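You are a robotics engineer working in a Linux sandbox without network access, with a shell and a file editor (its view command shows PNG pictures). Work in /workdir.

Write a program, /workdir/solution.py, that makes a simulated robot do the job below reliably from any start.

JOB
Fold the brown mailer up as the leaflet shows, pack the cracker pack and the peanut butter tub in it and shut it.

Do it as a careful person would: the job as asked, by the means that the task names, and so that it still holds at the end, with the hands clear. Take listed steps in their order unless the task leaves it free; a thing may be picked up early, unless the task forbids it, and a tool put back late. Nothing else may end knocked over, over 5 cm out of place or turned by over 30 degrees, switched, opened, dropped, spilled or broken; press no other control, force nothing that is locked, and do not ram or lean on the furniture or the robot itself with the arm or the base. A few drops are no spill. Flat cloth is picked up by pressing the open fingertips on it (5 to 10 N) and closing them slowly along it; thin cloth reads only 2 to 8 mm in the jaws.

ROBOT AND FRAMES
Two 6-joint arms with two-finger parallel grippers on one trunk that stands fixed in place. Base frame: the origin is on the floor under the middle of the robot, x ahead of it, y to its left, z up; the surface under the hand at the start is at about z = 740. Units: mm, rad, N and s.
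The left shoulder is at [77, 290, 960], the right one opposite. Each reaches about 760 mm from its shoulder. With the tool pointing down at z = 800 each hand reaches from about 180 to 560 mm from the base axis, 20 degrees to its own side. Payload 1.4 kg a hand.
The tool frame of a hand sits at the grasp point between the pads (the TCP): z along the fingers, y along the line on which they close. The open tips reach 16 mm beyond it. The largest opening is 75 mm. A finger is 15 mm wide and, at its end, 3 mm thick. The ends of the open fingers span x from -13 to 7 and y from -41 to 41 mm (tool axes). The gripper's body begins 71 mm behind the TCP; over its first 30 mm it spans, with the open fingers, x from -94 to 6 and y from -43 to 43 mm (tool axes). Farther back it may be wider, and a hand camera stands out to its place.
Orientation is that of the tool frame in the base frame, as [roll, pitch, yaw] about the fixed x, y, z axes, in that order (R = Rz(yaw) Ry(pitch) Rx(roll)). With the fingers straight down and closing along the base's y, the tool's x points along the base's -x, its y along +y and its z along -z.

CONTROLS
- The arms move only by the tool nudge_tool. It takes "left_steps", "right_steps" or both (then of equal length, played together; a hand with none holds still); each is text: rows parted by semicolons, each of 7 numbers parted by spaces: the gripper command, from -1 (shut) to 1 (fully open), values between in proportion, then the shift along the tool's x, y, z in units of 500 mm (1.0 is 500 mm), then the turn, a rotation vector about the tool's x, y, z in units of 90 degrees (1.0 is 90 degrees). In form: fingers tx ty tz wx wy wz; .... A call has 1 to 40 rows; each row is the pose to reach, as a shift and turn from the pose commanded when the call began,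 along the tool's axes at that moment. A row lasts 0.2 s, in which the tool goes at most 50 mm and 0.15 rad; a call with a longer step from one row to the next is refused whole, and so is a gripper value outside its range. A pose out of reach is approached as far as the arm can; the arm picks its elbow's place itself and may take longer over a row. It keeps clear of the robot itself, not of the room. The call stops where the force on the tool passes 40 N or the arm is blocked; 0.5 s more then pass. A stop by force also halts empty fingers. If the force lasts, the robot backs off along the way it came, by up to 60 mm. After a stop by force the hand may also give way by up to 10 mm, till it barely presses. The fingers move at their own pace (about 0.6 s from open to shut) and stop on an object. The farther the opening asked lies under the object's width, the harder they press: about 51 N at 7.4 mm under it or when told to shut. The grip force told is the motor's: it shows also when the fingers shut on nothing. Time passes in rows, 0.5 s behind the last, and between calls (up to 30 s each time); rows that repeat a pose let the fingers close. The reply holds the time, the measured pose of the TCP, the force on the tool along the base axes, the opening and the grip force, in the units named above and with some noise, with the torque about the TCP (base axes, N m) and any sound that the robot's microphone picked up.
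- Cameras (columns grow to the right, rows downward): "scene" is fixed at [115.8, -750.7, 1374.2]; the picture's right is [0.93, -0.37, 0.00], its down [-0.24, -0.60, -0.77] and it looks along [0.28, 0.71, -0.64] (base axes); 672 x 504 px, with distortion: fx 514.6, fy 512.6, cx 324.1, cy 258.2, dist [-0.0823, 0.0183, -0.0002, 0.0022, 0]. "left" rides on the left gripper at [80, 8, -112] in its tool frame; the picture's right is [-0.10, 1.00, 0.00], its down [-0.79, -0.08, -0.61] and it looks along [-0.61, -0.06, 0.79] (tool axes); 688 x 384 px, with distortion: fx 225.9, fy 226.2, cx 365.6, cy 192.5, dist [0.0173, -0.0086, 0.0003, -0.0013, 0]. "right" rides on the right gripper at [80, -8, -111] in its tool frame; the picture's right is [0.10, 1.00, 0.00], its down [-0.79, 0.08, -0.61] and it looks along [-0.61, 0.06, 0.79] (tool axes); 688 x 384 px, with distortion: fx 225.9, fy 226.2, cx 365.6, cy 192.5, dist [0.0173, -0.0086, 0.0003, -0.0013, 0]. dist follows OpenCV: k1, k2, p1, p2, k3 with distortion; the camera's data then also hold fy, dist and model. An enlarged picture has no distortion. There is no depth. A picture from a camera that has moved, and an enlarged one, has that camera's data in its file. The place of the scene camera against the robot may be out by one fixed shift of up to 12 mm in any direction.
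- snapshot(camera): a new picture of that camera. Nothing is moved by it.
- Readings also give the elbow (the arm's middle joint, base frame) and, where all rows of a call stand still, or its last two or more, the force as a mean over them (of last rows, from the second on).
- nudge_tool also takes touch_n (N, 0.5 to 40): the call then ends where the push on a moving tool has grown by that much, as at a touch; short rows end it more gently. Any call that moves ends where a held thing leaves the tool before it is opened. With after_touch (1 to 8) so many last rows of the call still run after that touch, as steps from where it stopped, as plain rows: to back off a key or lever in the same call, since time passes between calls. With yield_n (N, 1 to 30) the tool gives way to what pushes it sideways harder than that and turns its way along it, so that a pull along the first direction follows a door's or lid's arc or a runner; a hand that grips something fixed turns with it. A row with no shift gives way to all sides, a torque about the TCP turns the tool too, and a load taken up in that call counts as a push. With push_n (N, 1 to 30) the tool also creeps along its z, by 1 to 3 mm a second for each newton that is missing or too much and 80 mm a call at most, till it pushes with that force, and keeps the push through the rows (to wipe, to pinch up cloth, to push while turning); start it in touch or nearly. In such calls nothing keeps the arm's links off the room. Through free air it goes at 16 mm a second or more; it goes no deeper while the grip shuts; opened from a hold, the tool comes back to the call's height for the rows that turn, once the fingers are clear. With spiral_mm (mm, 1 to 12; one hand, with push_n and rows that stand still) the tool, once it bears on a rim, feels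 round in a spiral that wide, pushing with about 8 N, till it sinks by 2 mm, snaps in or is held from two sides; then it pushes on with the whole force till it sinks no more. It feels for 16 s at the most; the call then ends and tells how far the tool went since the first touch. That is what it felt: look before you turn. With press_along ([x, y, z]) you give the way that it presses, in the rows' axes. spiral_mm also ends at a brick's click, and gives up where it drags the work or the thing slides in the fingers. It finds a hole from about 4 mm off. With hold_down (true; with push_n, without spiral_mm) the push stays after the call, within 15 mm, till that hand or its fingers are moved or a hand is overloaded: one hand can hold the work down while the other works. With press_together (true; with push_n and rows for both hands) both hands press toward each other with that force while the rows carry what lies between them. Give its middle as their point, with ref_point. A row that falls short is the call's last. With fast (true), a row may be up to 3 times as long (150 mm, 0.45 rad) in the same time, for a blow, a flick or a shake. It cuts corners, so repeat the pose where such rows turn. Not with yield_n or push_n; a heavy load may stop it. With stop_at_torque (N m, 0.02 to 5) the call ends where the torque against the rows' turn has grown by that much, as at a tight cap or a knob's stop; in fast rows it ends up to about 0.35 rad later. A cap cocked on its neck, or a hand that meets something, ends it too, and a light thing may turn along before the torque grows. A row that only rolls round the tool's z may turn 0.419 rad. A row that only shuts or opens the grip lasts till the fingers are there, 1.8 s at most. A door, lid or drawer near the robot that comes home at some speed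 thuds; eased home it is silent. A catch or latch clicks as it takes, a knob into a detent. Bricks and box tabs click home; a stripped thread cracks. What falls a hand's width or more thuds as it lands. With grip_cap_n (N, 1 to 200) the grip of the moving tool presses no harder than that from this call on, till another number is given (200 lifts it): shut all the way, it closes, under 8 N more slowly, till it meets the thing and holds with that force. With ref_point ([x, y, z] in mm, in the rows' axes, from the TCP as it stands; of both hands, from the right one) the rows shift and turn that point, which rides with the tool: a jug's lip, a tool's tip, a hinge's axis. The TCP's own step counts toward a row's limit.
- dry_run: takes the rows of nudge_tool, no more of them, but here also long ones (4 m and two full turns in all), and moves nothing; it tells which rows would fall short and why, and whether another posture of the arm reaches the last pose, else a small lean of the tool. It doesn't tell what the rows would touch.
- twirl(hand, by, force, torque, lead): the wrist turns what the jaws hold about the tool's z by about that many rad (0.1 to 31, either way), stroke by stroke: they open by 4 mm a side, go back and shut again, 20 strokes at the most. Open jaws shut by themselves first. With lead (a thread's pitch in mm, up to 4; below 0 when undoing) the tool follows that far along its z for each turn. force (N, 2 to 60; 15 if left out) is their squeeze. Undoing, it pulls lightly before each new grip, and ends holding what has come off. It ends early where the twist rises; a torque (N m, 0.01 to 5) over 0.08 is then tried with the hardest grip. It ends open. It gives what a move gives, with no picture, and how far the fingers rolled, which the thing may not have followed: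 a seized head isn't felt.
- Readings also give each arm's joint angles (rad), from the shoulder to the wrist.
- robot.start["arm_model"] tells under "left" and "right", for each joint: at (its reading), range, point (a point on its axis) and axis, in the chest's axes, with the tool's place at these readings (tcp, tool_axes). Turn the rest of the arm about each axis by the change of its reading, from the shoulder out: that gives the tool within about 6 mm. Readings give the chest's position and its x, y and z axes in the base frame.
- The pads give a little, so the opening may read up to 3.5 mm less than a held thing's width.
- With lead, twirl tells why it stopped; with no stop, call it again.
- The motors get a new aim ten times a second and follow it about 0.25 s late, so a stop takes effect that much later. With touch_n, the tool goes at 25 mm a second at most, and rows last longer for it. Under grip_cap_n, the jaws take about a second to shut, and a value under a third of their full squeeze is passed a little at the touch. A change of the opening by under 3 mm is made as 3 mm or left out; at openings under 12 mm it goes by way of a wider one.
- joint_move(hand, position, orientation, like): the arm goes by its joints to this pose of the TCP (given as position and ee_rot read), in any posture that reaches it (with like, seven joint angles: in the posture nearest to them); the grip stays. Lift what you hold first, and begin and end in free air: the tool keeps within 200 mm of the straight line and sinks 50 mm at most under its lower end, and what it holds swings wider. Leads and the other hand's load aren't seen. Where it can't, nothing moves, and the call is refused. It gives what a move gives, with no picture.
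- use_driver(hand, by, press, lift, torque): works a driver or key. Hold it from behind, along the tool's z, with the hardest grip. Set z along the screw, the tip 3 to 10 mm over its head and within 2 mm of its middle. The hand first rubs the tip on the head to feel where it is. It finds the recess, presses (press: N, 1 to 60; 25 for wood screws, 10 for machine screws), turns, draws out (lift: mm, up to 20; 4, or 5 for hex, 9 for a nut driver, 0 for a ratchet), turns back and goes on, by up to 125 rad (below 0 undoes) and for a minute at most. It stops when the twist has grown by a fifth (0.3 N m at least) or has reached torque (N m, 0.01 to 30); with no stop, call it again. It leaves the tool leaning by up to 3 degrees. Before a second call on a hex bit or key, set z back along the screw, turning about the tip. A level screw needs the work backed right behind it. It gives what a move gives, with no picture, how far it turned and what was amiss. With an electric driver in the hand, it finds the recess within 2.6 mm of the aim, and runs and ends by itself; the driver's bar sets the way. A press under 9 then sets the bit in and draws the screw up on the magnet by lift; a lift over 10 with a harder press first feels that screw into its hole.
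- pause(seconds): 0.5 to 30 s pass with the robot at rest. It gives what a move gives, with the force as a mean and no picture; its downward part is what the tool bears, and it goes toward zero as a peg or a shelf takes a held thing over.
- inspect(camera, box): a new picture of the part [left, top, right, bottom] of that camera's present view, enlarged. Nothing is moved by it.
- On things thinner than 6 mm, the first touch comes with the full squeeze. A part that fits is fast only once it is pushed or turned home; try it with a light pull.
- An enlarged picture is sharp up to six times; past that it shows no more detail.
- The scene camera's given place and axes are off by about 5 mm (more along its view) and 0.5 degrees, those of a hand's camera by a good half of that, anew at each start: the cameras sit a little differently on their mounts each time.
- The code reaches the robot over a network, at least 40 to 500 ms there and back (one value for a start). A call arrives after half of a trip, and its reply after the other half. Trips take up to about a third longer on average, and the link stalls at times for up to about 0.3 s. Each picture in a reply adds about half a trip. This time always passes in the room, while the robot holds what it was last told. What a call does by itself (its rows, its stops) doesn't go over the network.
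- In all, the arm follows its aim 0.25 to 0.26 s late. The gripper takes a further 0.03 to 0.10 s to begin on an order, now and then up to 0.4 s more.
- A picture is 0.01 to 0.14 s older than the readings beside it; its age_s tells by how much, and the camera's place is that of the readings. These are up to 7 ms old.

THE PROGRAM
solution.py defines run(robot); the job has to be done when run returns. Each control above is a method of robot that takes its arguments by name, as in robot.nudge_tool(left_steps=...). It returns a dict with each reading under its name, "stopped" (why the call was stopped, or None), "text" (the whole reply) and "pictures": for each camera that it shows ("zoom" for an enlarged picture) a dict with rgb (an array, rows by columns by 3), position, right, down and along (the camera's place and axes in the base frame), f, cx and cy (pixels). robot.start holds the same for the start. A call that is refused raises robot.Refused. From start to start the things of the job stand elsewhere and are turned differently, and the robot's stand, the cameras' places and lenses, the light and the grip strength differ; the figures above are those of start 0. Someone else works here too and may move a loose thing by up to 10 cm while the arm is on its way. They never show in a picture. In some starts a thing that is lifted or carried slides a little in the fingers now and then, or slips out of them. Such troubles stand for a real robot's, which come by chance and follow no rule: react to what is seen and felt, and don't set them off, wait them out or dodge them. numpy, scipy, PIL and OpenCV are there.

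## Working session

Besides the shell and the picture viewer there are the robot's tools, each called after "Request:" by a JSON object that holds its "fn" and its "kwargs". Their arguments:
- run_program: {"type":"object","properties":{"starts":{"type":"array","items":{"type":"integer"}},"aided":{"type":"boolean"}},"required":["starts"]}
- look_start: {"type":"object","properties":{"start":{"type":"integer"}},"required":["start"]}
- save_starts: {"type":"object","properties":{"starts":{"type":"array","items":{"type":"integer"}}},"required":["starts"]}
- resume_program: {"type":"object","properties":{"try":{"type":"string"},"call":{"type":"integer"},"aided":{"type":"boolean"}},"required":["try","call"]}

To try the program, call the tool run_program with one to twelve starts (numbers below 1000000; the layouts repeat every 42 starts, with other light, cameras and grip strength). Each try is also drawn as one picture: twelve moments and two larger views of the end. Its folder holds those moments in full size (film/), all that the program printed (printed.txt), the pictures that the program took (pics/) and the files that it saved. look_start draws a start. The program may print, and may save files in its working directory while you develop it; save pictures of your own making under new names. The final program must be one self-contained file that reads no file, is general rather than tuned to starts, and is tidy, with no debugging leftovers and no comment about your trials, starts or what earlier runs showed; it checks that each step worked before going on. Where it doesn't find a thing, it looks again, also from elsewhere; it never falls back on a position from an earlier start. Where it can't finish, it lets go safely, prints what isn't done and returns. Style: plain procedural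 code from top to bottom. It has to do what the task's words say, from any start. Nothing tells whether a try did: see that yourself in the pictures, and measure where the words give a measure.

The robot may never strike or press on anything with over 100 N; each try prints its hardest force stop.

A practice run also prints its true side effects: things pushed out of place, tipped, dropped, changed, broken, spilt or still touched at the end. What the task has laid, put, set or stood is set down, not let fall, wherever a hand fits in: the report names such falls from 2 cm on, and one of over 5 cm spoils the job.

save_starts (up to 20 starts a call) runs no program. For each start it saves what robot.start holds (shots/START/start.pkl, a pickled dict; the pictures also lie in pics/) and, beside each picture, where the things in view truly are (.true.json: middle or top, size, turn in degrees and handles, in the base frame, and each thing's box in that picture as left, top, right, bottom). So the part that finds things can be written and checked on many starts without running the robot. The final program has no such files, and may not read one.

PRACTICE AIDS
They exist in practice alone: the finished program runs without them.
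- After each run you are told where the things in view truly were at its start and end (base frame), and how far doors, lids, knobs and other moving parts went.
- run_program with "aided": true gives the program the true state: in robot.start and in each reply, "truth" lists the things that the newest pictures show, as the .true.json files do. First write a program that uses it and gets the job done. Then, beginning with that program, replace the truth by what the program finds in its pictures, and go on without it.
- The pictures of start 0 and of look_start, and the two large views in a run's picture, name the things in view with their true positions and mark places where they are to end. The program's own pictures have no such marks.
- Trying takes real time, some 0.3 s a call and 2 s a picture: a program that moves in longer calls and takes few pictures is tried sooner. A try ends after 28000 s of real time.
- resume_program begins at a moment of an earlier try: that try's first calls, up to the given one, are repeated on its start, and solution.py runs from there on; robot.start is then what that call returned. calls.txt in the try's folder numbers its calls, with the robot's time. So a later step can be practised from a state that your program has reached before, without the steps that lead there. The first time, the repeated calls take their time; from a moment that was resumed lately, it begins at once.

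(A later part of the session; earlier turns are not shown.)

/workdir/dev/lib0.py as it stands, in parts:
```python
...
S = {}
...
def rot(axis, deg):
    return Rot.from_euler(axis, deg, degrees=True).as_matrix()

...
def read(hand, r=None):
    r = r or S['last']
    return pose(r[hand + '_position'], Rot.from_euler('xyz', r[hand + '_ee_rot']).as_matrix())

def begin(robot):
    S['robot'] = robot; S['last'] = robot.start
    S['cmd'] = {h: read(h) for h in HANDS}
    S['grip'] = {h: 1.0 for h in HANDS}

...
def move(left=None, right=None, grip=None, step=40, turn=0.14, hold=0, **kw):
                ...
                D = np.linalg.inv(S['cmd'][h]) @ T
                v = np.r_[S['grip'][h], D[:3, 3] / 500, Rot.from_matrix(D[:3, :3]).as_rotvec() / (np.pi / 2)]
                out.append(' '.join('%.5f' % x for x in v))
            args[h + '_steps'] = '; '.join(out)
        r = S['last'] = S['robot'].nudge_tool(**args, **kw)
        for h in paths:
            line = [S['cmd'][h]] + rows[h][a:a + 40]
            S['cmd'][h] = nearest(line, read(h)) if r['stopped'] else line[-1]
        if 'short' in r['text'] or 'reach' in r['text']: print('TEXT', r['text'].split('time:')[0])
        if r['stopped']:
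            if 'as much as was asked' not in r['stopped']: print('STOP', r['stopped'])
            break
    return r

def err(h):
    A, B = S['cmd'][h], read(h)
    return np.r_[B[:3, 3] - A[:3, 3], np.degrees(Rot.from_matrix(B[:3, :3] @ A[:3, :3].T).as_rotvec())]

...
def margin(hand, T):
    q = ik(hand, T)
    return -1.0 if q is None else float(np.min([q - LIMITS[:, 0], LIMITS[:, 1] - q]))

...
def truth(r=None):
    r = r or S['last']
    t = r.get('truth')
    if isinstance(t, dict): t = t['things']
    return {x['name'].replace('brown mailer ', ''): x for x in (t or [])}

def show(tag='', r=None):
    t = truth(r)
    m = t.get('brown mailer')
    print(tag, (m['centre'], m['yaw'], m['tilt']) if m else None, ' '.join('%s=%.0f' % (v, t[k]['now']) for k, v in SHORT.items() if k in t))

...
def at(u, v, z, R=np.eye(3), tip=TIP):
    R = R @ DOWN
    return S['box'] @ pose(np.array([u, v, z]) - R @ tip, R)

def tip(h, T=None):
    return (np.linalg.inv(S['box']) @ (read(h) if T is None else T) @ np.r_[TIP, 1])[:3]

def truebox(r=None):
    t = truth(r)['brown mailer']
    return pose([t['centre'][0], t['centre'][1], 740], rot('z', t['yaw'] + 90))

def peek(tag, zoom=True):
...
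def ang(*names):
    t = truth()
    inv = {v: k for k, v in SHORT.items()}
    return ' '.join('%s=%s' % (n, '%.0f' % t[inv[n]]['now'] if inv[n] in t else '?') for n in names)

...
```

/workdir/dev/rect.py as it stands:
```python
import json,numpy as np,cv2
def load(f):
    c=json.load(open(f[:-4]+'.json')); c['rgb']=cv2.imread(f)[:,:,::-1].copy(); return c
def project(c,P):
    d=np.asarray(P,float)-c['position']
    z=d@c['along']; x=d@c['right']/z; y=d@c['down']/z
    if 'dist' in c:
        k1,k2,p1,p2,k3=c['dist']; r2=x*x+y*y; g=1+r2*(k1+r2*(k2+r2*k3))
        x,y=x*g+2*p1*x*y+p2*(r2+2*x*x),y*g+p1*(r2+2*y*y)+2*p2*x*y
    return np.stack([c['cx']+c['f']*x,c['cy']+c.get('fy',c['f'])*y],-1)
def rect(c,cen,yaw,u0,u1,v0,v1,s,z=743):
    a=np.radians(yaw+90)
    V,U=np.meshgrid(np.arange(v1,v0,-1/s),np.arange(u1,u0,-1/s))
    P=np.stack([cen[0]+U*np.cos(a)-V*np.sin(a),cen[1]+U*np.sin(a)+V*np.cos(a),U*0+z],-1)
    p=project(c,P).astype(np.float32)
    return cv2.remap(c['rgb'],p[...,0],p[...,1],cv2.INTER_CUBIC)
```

View /tmp/a.png

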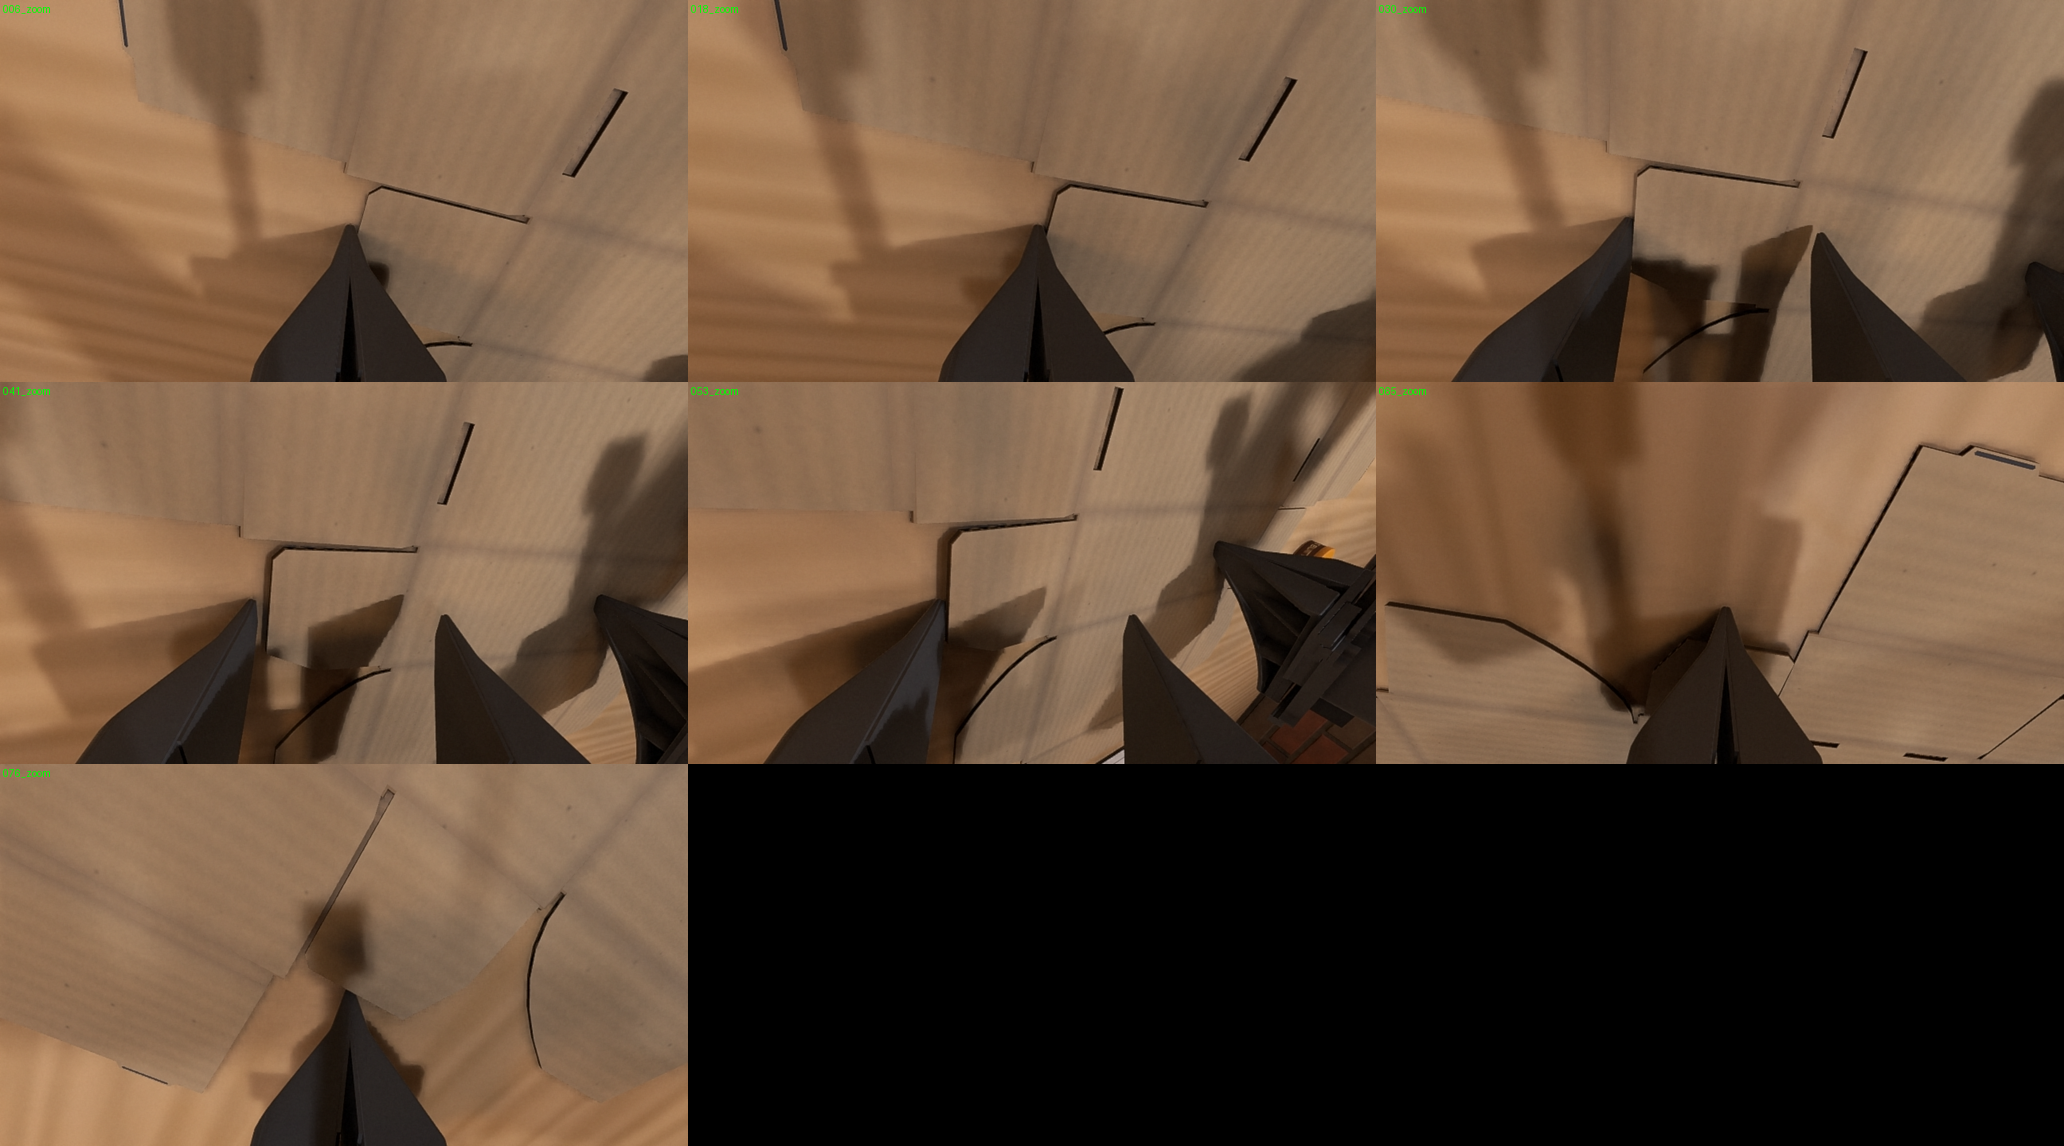

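```bash
cd /workdir; cat > dev/e1.py <<'E'
def run(robot):
    begin(robot)
    S['box']=truebox(robot.start)
    RL=rot('z',30)
    move(left=[at(95,80,120,RL),at(95,80,20,RL)], right=[at(95,-180,120)],grip=-1)
    r=move(left=at(95,80,-30,RL),step=6)
    RR=rot('x',12)
    A=lambda v,z: at(95,v+7,z-3,RR)
    move(right=[A(-190,60),A(-185,15)])
    r=move(right=[A(-185,0),A(-150,0),A(-150,20),A(-145,32),A(-135,38)],step=6); print(ang('rbe'),tip('right'))
    r=move(right=[A(-125,30)],step=6); print(ang('rbe'),tip('right'))
    arc=lambda a,r=42: A(-105-r*np.cos(np.radians(a))-6*np.sin(np.radians(a)),r*np.sin(np.radians(a))-6*np.cos(np.radians(a)))
    for a in (60,90,110,130,150,170,185):
        r=move(right=[arc(b) for b in range(30,a,15)]+[arc(a)],step=15); x=ang('rbe'); f=r['right_wrist_force']
        r=move(right=[arc(b) for b in range(a,20,-15)]+[A(-180,20)],step=20); print(a,x,f,'back',ang('rbe'))
        if truth()['right back ear']['now']<20: move(right=[A(-180,2),A(-150,5),A(-145,20)],step=10)
    peek('end')
    r=robot.pause(seconds=5);show('5s',r)
    r=robot.pause(seconds=15);show('20s',r)
    for k in range(2):
        a=185
        r=move(right=[arc(b) for b in range(30,a,15)]+[arc(a)],step=15); x=ang('rbe'); f=r['right_wrist_force']
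        if k: robot.pause(seconds=10)
        r=move(right=[arc(b) for b in range(a,20,-15)]+[A(-180,20)],step=20); print(a,x,f,'back',ang('rbe'))
E
cat dev/lib0.py dev/e1.py > solution.py
```

```text
(no output)
```

Request:
{"fn": "run_program", "kwargs": {"starts": [1], "aided": true}}

```text
start 1: the program ran to its end; ended at 109 s after 29 calls; force stops 0; side effects: taster back is still touched; picture: runs/010_start1/film.png
truly, at the start (base frame, mm): brown mailer middle [350.0, 84.0, 741.0], turned -88.0 degrees; cracker pack middle [416.0, -354.0, 749.0], turned 106.0 degrees; brown mailer inside top [354.0, 84.0, 743.0], turned -88.0 degrees; peanut butter tub middle [471.0, 325.0, 752.0], turned -73.0 degrees; brown mailer right front ear middle [255.0, -54.0, 741.0], turned to -0.0 degrees (shut 90.0, open 0.0); brown mailer right wall top middle [356.0, -97.0, 741.0], turned to 0.0 degrees (shut 90.0, open 0.0); brown mailer right outer wall middle [355.0, -59.0, 741.0], turned to 0.0 degrees (shut 90.0, open 0.0); brown mailer right inner wall middle [357.0, -134.0, 741.0], turned to 0.0 degrees (shut 90.0, open 0.0); brown mailer front wall middle [249.0, 80.0, 741.0], turned to 0.0 degrees (shut 90.0, open 0.0); brown mailer right back ear middle [454.0, -47.0, 741.0], turned to 0.0 degrees (shut 90.0, open 0.0); brown mailer left inner wall middle [342.0, 302.0, 741.0], turned to 0.0 degrees (shut 90.0, open 0.0); brown mailer left wall top middle [343.0, 265.0, 741.0], turned to 0.0 degrees (shut 90.0, open 0.0); brown mailer back wall middle [451.0, 88.0, 741.0], turned to -0.0 degrees (shut 90.0, open 0.0); brown mailer left front ear middle [245.0, 215.0, 741.0], turned to -0.0 degrees (shut 90.0, open 0.0); brown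 mailer left outer wall middle [345.0, 227.0, 741.0], turned to 0.0 degrees (shut 90.0, open 0.0); brown mailer right lid wing middle [555.0, -32.0, 741.0], turned to 0.0 degrees (shut 90.0, open 0.0)
truly, at the end (base frame, mm): brown mailer middle [350.0, 84.0, 742.0], turned -88.0 degrees; cracker pack middle [416.0, -354.0, 749.0], turned 106.0 degrees; brown mailer inside top [354.0, 84.0, 743.0], turned -88.0 degrees; peanut butter tub middle [471.0, 325.0, 752.0], turned -73.0 degrees; brown mailer left back ear middle [445.0, 222.0, 742.0], turned to 0.1 degrees (shut 90.0, open 0.0); brown mailer back wall middle [451.0, 87.0, 741.0], turned to 0.0 degrees (shut 90.0, open 0.0); brown mailer right back ear middle [453.0, -10.0, 771.0], turned to 103.8 degrees (shut 90.0, open 0.0); brown mailer right wall top middle [356.0, -97.0, 742.0], turned to -0.0 degrees (shut 90.0, open 0.0); brown mailer right inner wall middle [357.0, -134.0, 742.0], turned to -0.0 degrees (shut 90.0, open 0.0); brown mailer right outer wall middle [355.0, -59.0, 742.0], turned to 0.0 degrees (shut 90.0, open 0.0); brown mailer left outer wall middle [345.0, 227.0, 742.0], turned to 0.0 degrees (shut 90.0, open 0.0); brown mailer left lid wing middle [547.0, 214.0, 742.0], turned to 0.1 degrees (shut 90.0, open 0.0); brown mailer right lid wing middle [555.0, -32.0, 742.0], turned to 0.1 degrees (shut 90.0, open 0.0); brown mailer lid middle [550.0, 91.0, 741.0], turned to 0.0 degrees (shut 90.0, open 0.0); brown mailer left wall top middle [343.0, 265.0, 742.0], turned to -0.0 degrees (shut 90.0, open 0.0); brown mailer left inner wall middle [342.0, 302.0, 742.0], turned to -0.0 degrees (shut 90.0, open 0.0)
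truly, parts that move: brown mailer right front ear turns from 90 (shut) to 0 (open) degrees: -0 at the start, -0 to -0 on the way, -0 at the end; brown mailer right wall top turns from 90 (shut) to 0 (open) degrees: 0 at the start, 0 to 0 on the way, -0 at the end; brown mailer right outer wall turns from 90 (shut) to 0 (open) degrees: 0 at the start, 0 to 0 on the way, 0 at the end; brown mailer right inner wall turns from 90 (shut) to 0 (open) degrees: 0 at the start, 0 to 0 on the way, -0 at the end; brown mailer front wall turns from 90 (shut) to 0 (open) degrees: 0 at the start, 0 to 0 on the way, 0 at the end; brown mailer right back ear turns from 90 (shut) to 0 (open) degrees: 0 at the start, 0 to 172 on the way, 103.8 at the end; brown mailer left inner wall turns from 90 (shut) to 0 (open) degrees: 0 at the start, 0 to 0 on the way, -0 at the end; brown mailer left wall top turns from 90 (shut) to 0 (open) degrees: 0 at the start, 0 to 0 on the way, -0 at the end
rbe=25 [  94.  -154.7   29.5]
rbe=22 [  93.9 -154.8   26.7]
60 rbe=20 [-1.2, -6.5, 0.7] back rbe=6
90 rbe=56 [2.7, -4.4, 5.9] back rbe=19
110 rbe=94 [-2.7, -2.8, 0.6] back rbe=48
130 rbe=120 [-5.4, -4.3, -0.2] back rbe=62
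150 rbe=149 [0.2, -0.6, -0.4] back rbe=78
170 rbe=168 [-3.2, -3.4, 0.8] back rbe=90
185 rbe=172 [-3.4, -5.1, 3.7] back rbe=97
end ([350.0, 84.0, 742.0], -88.0, 0) B=0 L=0 lbe=0 rbe=97 lo=0 lt=-0 li=-0 ro=0 rt=-0 ri=-0 lw=0 rw=0
5s ([350.0, 84.0, 742.0], -88.0, 0) B=0 L=0 lbe=0 rbe=97 lo=0 lt=-0 li=-0 ro=0 rt=-0 ri=-0 lw=0 rw=0
20s ([350.0, 84.0, 742.0], -88.0, 0) B=0 L=0 lbe=0 rbe=97 lo=0 lt=-0 li=-0 ro=-0 rt=-0 ri=-0 lw=0 rw=0
185 rbe=172 [-3.2, -3.7, 3.2] back rbe=100
185 rbe=172 [-3.6, -4.3, 3.1] back rbe=104
```

```bash
cd /workdir
python3 - <<'E'
import sys;sys.path.insert(0,'dev')
from rect import *
ims=[]
for i in range(20):
    c=load(f'shots/{i}/pics/000_scene.png')
    im=np.ascontiguousarray(rect(c,[0,0],-90,0,900,-600,600,1/3,740))
    for x in range(0,900,100): cv2.line(im,(195,(900-x)//3),(205,(900-x)//3),(0,255,0))
    cv2.putText(im,str(i),(5,20),0,.7,(0,255,0),2)
    ims.append(im)
cv2.imwrite('/tmp/a.png',np.vstack([np.hstack(ims[k:k+5]) for k in range(0,20,5)])[:,:,::-1])
E
```

```text
(no output)
```

View /tmp/a.png

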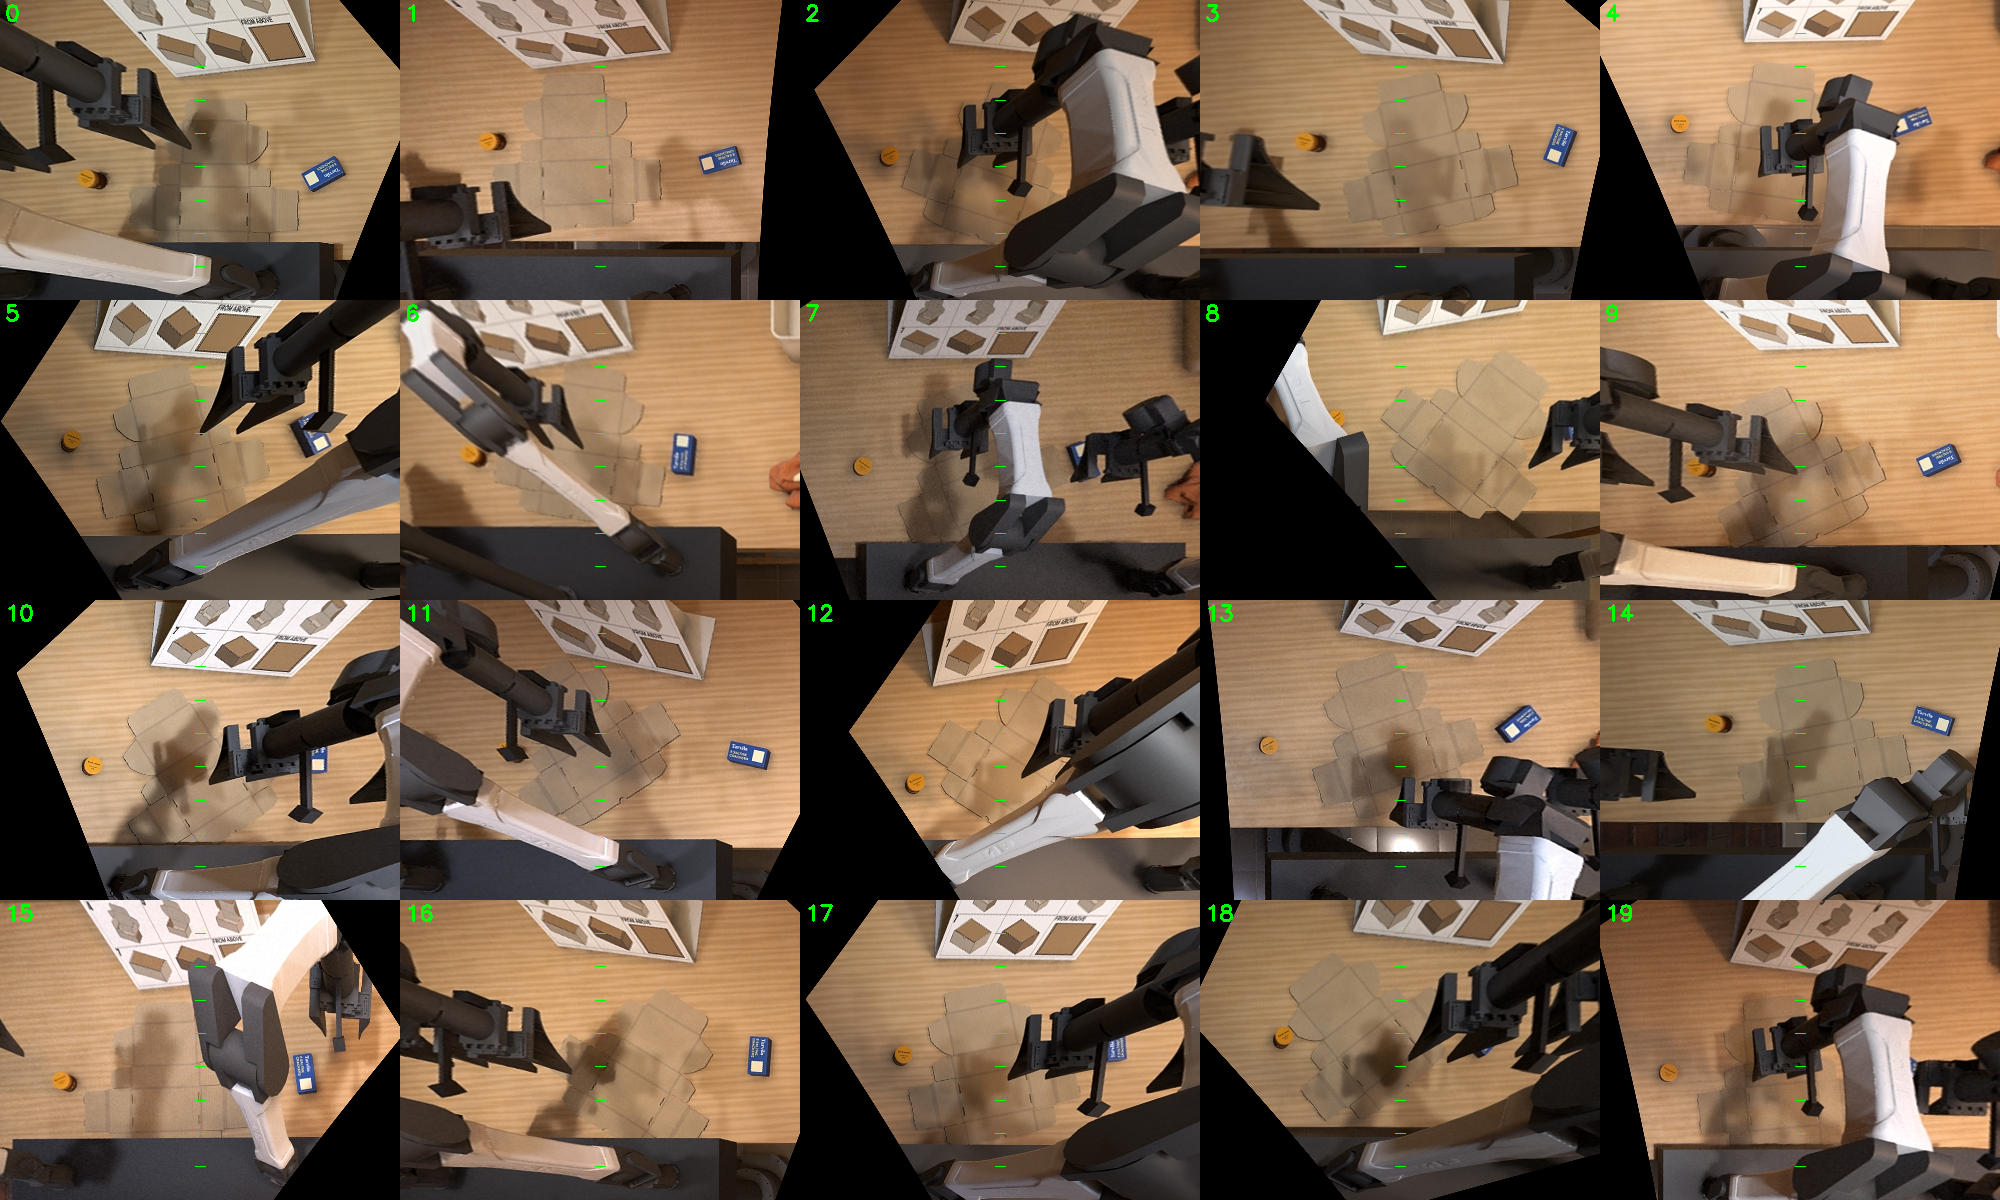

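```bash
cd /workdir
cat > dev/e1.py <<'E'
def run(robot):
    begin(robot)
    S['box']=truebox(robot.start); S['grip']={'left':-1,'right':-1}
    RR=rot('x',0)
    A=lambda v,z: at(95,v+7,z-3,RR)
    arc=lambda a,r=42,o=-6: A(-105-r*np.cos(np.radians(a))-o*np.sin(np.radians(a)),r*np.sin(np.radians(a))-o*np.cos(np.radians(a)))
    move(right=[A(-180,100),A(-65,100),A(-65,45)]); print(ang('rbe'))
    for a in (80,60,40,20,-10):
        r=move(right=[arc(b) for b in range(120,a,-15)]+[arc(a)],step=15); x=ang('rbe'); f=r['right_wrist_force']
        r=move(right=[arc(b) for b in range(a,130,15)]+[A(-65,45)],step=20); print(a,x,f,'back',ang('rbe'))
    r=robot.pause(seconds=10);show('10s',r)
    move(right=[A(-65,100),A(-185,100),A(-185,20)])
    for a in (100,130,160):
        r=move(right=[arc(b,42,6) for b in range(30,a,15)]+[arc(a,42,6)],step=15); x=ang('rbe'); f=r['right_wrist_force']
        r=move(right=[arc(b,42,6) for b in range(a,20,-15)]+[A(-180,20)],step=20); print(a,x,f,'back',ang('rbe'))
    A0=S['cmd']['right']
    print(robot.dry_run(right_steps='-1 0 0 0 0 0 0; -1 0.8 0 0 0 0 0')['text'])
E
cat dev/lib0.py dev/e1.py > solution.py
```

```text
(no output)
```

Request:
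{"fn": "resume_program", "kwargs": {"try": "010_start1", "call": 29, "aided": true}}

```text
start 1: the program ran to its end; ended at 166 s after 20 calls; force stops 0; side effects: taster back is still touched; picture: runs/011_start1/film.png
truly, at the start (base frame, mm): brown mailer middle [350.0, 84.0, 741.0], turned -88.0 degrees; cracker pack middle [416.0, -354.0, 749.0], turned 106.0 degrees; brown mailer inside top [354.0, 84.0, 743.0], turned -88.0 degrees; peanut butter tub middle [471.0, 325.0, 752.0], turned -73.0 degrees; brown mailer right front ear middle [255.0, -54.0, 741.0], turned to -0.0 degrees (shut 90.0, open 0.0); brown mailer right wall top middle [356.0, -97.0, 741.0], turned to 0.0 degrees (shut 90.0, open 0.0); brown mailer right outer wall middle [355.0, -59.0, 741.0], turned to 0.0 degrees (shut 90.0, open 0.0); brown mailer right inner wall middle [357.0, -134.0, 741.0], turned to 0.0 degrees (shut 90.0, open 0.0); brown mailer front wall middle [249.0, 80.0, 741.0], turned to 0.0 degrees (shut 90.0, open 0.0); brown mailer right back ear middle [454.0, -47.0, 741.0], turned to 0.0 degrees (shut 90.0, open 0.0); brown mailer left inner wall middle [342.0, 302.0, 741.0], turned to 0.0 degrees (shut 90.0, open 0.0); brown mailer left wall top middle [343.0, 265.0, 741.0], turned to 0.0 degrees (shut 90.0, open 0.0); brown mailer back wall middle [451.0, 88.0, 741.0], turned to -0.0 degrees (shut 90.0, open 0.0); brown mailer left front ear middle [245.0, 215.0, 741.0], turned to -0.0 degrees (shut 90.0, open 0.0); brown mailer left outer wall middle [345.0, 227.0, 741.0], turned to 0.0 degrees (shut 90.0, open 0.0); brown mailer right lid wing middle [555.0, -32.0, 741.0], turned to 0.0 degrees (shut 90.0, open 0.0)
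truly, at the end (base frame, mm): brown mailer middle [350.0, 84.0, 742.0], turned -88.0 degrees; cracker pack middle [416.0, -354.0, 749.0], turned 106.0 degrees; brown mailer inside top [354.0, 84.0, 743.0], turned -88.0 degrees; peanut butter tub middle [471.0, 325.0, 752.0], turned -73.0 degrees; brown mailer left back ear middle [445.0, 222.0, 742.0], turned to 0.1 degrees (shut 90.0, open 0.0); brown mailer back wall middle [451.0, 87.0, 741.0], turned to 0.0 degrees (shut 90.0, open 0.0); brown mailer left outer wall middle [345.0, 227.0, 742.0], turned to 0.0 degrees (shut 90.0, open 0.0); brown mailer left lid wing middle [547.0, 214.0, 742.0], turned to 0.1 degrees (shut 90.0, open 0.0); brown mailer right back ear middle [453.0, -11.0, 771.0], turned to 103.8 degrees (shut 90.0, open 0.0); brown mailer lid middle [550.0, 91.0, 741.0], turned to 0.0 degrees (shut 90.0, open 0.0); brown mailer left wall top middle [344.0, 264.0, 742.0], turned to -0.0 degrees (shut 90.0, open 0.0); brown mailer right wall top middle [356.0, -97.0, 742.0], turned to -0.0 degrees (shut 90.0, open 0.0); brown mailer right inner wall middle [357.0, -134.0, 742.0], turned to -0.0 degrees (shut 90.0, open 0.0); brown mailer right outer wall middle [355.0, -59.0, 742.0], turned to -0.0 degrees (shut 90.0, open 0.0); brown mailer left inner wall middle [342.0, 302.0, 742.0], turned to -0.0 degrees (shut 90.0, open 0.0); brown mailer right lid wing middle [556.0, -32.0, 742.0], turned to 0.1 degrees (shut 90.0, open 0.0)
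truly, parts that move: brown mailer right front ear turns from 90 (shut) to 0 (open) degrees: -0 at the start, -0 to -0 on the way, -0 at the end; brown mailer right wall top turns from 90 (shut) to 0 (open) degrees: 0 at the start, 0 to 0 on the way, -0 at the end; brown mailer right outer wall turns from 90 (shut) to 0 (open) degrees: 0 at the start, 0 to 0 on the way, -0 at the end; brown mailer right inner wall turns from 90 (shut) to 0 (open) degrees: 0 at the start, 0 to 0 on the way, -0 at the end; brown mailer front wall turns from 90 (shut) to 0 (open) degrees: 0 at the start, 0 to 0 on the way, 0 at the end; brown mailer right back ear turns from 90 (shut) to 0 (open) degrees: 0 at the start, 0 to 172 on the way, 103.8 at the end; brown mailer left inner wall turns from 90 (shut) to 0 (open) degrees: 0 at the start, 0 to 0 on the way, -0 at the end; brown mailer left wall top turns from 90 (shut) to 0 (open) degrees: 0 at the start, 0 to 0 on the way, -0 at the end
TEXT 
rbe=104
80 rbe=104 [8.2, 5.3, 1.3] back rbe=104
60 rbe=104 [5.0, 4.5, 1.0] back rbe=104
40 rbe=104 [6.8, 4.1, 0.6] back rbe=104
20 rbe=104 [-3.2, 0.1, 0.9] back rbe=104
-10 rbe=104 [-5.7, -2.5, 0.3] back rbe=104
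10s ([350.0, 84.0, 742.0], -88.0, 0) B=0 L=0 lfe=-0 lbe=0 rbe=104 lo=0 lt=-0 li=-0 ro=-0 rt=-0 lw=0 rw=0
TEXT 
TEXT 
100 rbe=104 [-0.6, -0.5, -1.4] back rbe=104
TEXT 
130 rbe=104 [-3.6, -3.9, -0.9] back rbe=104
TEXT 
160 rbe=104 [-3.9, -3.5, -1.9] back rbe=104
right hand would fall short: row 2 (row 2: the arm would meet the robot's body; short by 133.0 mm and 0.0 rad; no clear posture reaches the last pose from here)
```

```bash
cd /workdir; python3 - <<'E'
s=open('/workdir/dev/lib0.py').read()
s=s.replace("""print('TEXT', r['text'].split('time:')[0])""","""print('TEXT', [l for l in r['text'].split('\\n') if 'short' in l or 'reach' in l])""")
open('/workdir/dev/lib0.py','w').write(s)
E
cat > dev/e1.py <<'E'
def run(robot):
    begin(robot)
    S['box']=truebox(robot.start); S['grip']={'left':-1,'right':-1}
    RR=rot('x',0)
    A=lambda v,z: at(95,v+7,z-3,RR)
    for p in [A(-180,100),A(-65,100),A(-65,45)]:
        r=move(right=p); print(ang('rbe'),tip('right'),err('right'))
    print(r['text'])
    import os; print(os.getcwd(), os.listdir('.'), os.path.exists('/workdir/dev'))
E
cat dev/lib0.py dev/e1.py > solution.py
```

```text
(no output)
```

Request:
{"fn": "resume_program", "kwargs": {"try": "010_start1", "call": 29, "aided": true}}

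```text
start 1: the program ran to its end; ended at 114 s after 3 calls; force stops 0; side effects: taster back is still touched; taster right back ear is still touched; picture: runs/012_start1/film.png
truly, at the start (base frame, mm): brown mailer middle [350.0, 84.0, 741.0], turned -88.0 degrees; cracker pack middle [416.0, -354.0, 749.0], turned 106.0 degrees; brown mailer inside top [354.0, 84.0, 743.0], turned -88.0 degrees; peanut butter tub middle [471.0, 325.0, 752.0], turned -73.0 degrees; brown mailer right front ear middle [255.0, -54.0, 741.0], turned to -0.0 degrees (shut 90.0, open 0.0); brown mailer right wall top middle [356.0, -97.0, 741.0], turned to 0.0 degrees (shut 90.0, open 0.0); brown mailer right outer wall middle [355.0, -59.0, 741.0], turned to 0.0 degrees (shut 90.0, open 0.0); brown mailer right inner wall middle [357.0, -134.0, 741.0], turned to 0.0 degrees (shut 90.0, open 0.0); brown mailer front wall middle [249.0, 80.0, 741.0], turned to 0.0 degrees (shut 90.0, open 0.0); brown mailer right back ear middle [454.0, -47.0, 741.0], turned to 0.0 degrees (shut 90.0, open 0.0); brown mailer left inner wall middle [342.0, 302.0, 741.0], turned to 0.0 degrees (shut 90.0, open 0.0); brown mailer left wall top middle [343.0, 265.0, 741.0], turned to 0.0 degrees (shut 90.0, open 0.0); brown mailer back wall middle [451.0, 88.0, 741.0], turned to -0.0 degrees (shut 90.0, open 0.0); brown mailer left front ear middle [245.0, 215.0, 741.0], turned to -0.0 degrees (shut 90.0, open 0.0); brown mailer left outer wall middle [345.0, 227.0, 741.0], turned to 0.0 degrees (shut 90.0, open 0.0); brown mailer right lid wing middle [555.0, -32.0, 741.0], turned to 0.0 degrees (shut 90.0, open 0.0)
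truly, at the end (base frame, mm): brown mailer middle [350.0, 84.0, 742.0], turned -88.0 degrees; cracker pack middle [416.0, -354.0, 749.0], turned 106.0 degrees; brown mailer inside top [354.0, 84.0, 743.0], turned -88.0 degrees; peanut butter tub middle [471.0, 325.0, 752.0], turned -73.0 degrees; brown mailer right back ear middle [453.0, -9.0, 770.0], turned to 107.2 degrees (shut 90.0, open 0.0); brown mailer left back ear middle [445.0, 222.0, 742.0], turned to 0.1 degrees (shut 90.0, open 0.0); brown mailer back wall middle [451.0, 87.0, 741.0], turned to 0.0 degrees (shut 90.0, open 0.0); brown mailer right outer wall middle [355.0, -59.0, 742.0], turned to 0.0 degrees (shut 90.0, open 0.0); brown mailer left outer wall middle [345.0, 227.0, 742.0], turned to 0.0 degrees (shut 90.0, open 0.0); brown mailer left lid wing middle [547.0, 214.0, 742.0], turned to 0.1 degrees (shut 90.0, open 0.0); brown mailer right lid wing middle [555.0, -32.0, 742.0], turned to 0.1 degrees (shut 90.0, open 0.0); brown mailer right wall top middle [356.0, -97.0, 742.0], turned to -0.0 degrees (shut 90.0, open 0.0); brown mailer lid middle [550.0, 91.0, 741.0], turned to 0.0 degrees (shut 90.0, open 0.0); brown mailer left wall top middle [343.0, 265.0, 742.0], turned to -0.0 degrees (shut 90.0, open 0.0); brown mailer right inner wall middle [357.0, -134.0, 742.0], turned to -0.0 degrees (shut 90.0, open 0.0); brown mailer left inner wall middle [342.0, 302.0, 742.0], turned to -0.0 degrees (shut 90.0, open 0.0)
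truly, parts that move: brown mailer right front ear turns from 90 (shut) to 0 (open) degrees: -0 at the start, -0 to -0 on the way, -0 at the end; brown mailer right wall top turns from 90 (shut) to 0 (open) degrees: 0 at the start, 0 to 0 on the way, -0 at the end; brown mailer right outer wall turns from 90 (shut) to 0 (open) degrees: 0 at the start, 0 to 0 on the way, 0 at the end; brown mailer right inner wall turns from 90 (shut) to 0 (open) degrees: 0 at the start, 0 to 0 on the way, -0 at the end; brown mailer front wall turns from 90 (shut) to 0 (open) degrees: 0 at the start, 0 to 0 on the way, 0 at the end; brown mailer right back ear turns from 90 (shut) to 0 (open) degrees: 0 at the start, 0 to 107.7 on the way, 107.2 at the end; brown mailer left inner wall turns from 90 (shut) to 0 (open) degrees: 0 at the start, 0 to 0 on the way, -0 at the end; brown mailer left wall top turns from 90 (shut) to 0 (open) degrees: 0 at the start, 0 to 0 on the way, -0 at the end
rbe=104 [  95.  -173.3   97.3] [-0.1 -0.5  0.3  0.7 -0.4  0.2]
TEXT ['right hand out of reach, approached as far as the arm can: row 3 (row 3: joint 4 at its end (1 is at the shoulder); short by 36.0 mm and 0.0 rad)']
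rbe=104 [115.  -80.4 106.6] [ 19.3 -22.8   9.2   4.2  -5.3   0.5]
rbe=108 [  85.2 -100.2   27.7] [ -7.7 -42.2 -14.2  -0.9   2.2   0.2]
time: 113.5
left_position: [442.3, 165.3, 756.8]
left_ee_rot: [-3.122, -0.016, -2.583]
left_wrist_force: [-3.2, 2.6, 13.3]
left_wrist_torque: [-0.06, 0.01, 0.03]
left_opening: 0.0
left_grip_force: 38.4
left_joint angles: [0.25, 0.864, 0.0, 1.515, 0.761, 1.546, 0.808]
left_elbow: [274.0, 245.3, 1132.1]
right_position: [436.3, -13.0, 783.8]
right_ee_rot: [-3.128, -0.039, -3.104]
right_wrist_force: [8.2, 6.6, -2.0]
right_wrist_torque: [-0.04, 0.1, -0.02]
right_opening: 0.0
right_grip_force: 38.2
right_joint angles: [0.599, 1.229, 0.0, 0.688, 1.265, 1.562, 0.559]
right_elbow: [282.0, -149.1, 1048.9]
right joints allow a turn about the tool's z of: [1.396, -2.618]
chest position: [-0.2, 0.2, 959.9]
chest axes: [[1.0, 0.0, 0.0003], [0.0, 1.0, 0.0], [-0.0003, 0.0, 1.0]]
/workdir/runs/012_start1 ['.link', 'solution.py', 'printed.txt'] True
```

View /workdir/runs/011_start1/film.png

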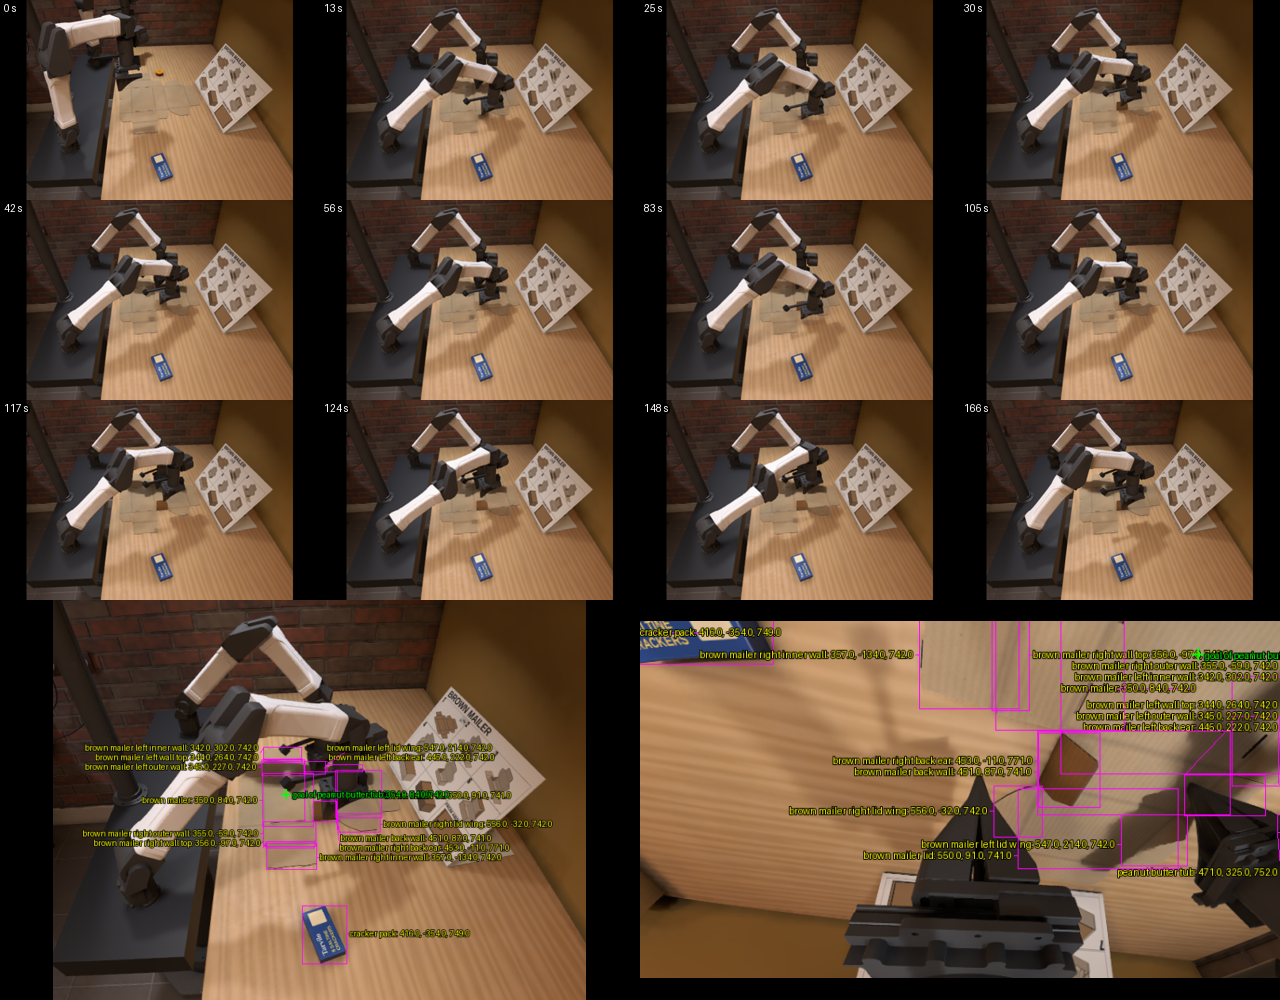

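```bash
cd /workdir
python3 - <<'E'
import sys;sys.path.insert(0,'dev')
from rect import *
ims=[]
for i,cam in [(0,'scene'),(7,'scene'),(14,'scene'),(15,'scene'),(2,'left'),(5,'right'),(9,'left'),(12,'left')]:
    c=load(f'shots/{i}/pics/000_{cam}.png')
    im=c['rgb'][60:444,:672] if cam=='scene' else c['rgb'][:,:672]
    L=np.log(cv2.GaussianBlur(im.astype(np.float32),(0,0),1.0)+4)
    ch=L[...,0]-L[...,2]+0.15*(L[...,1]-5)
    g=np.clip((ch-np.median(ch))*500+150,0,255).astype(np.uint8)
    ims.append(np.hstack([im,np.dstack([g]*3)]))
out=np.vstack([np.hstack(ims[k:k+2]) for k in range(0,8,2)])
cv2.imwrite('/tmp/a.png',cv2.resize(out,None,fx=.72,fy=.72,interpolation=cv2.INTER_AREA)[:,:,::-1])
E
```

```text
(no output)
```

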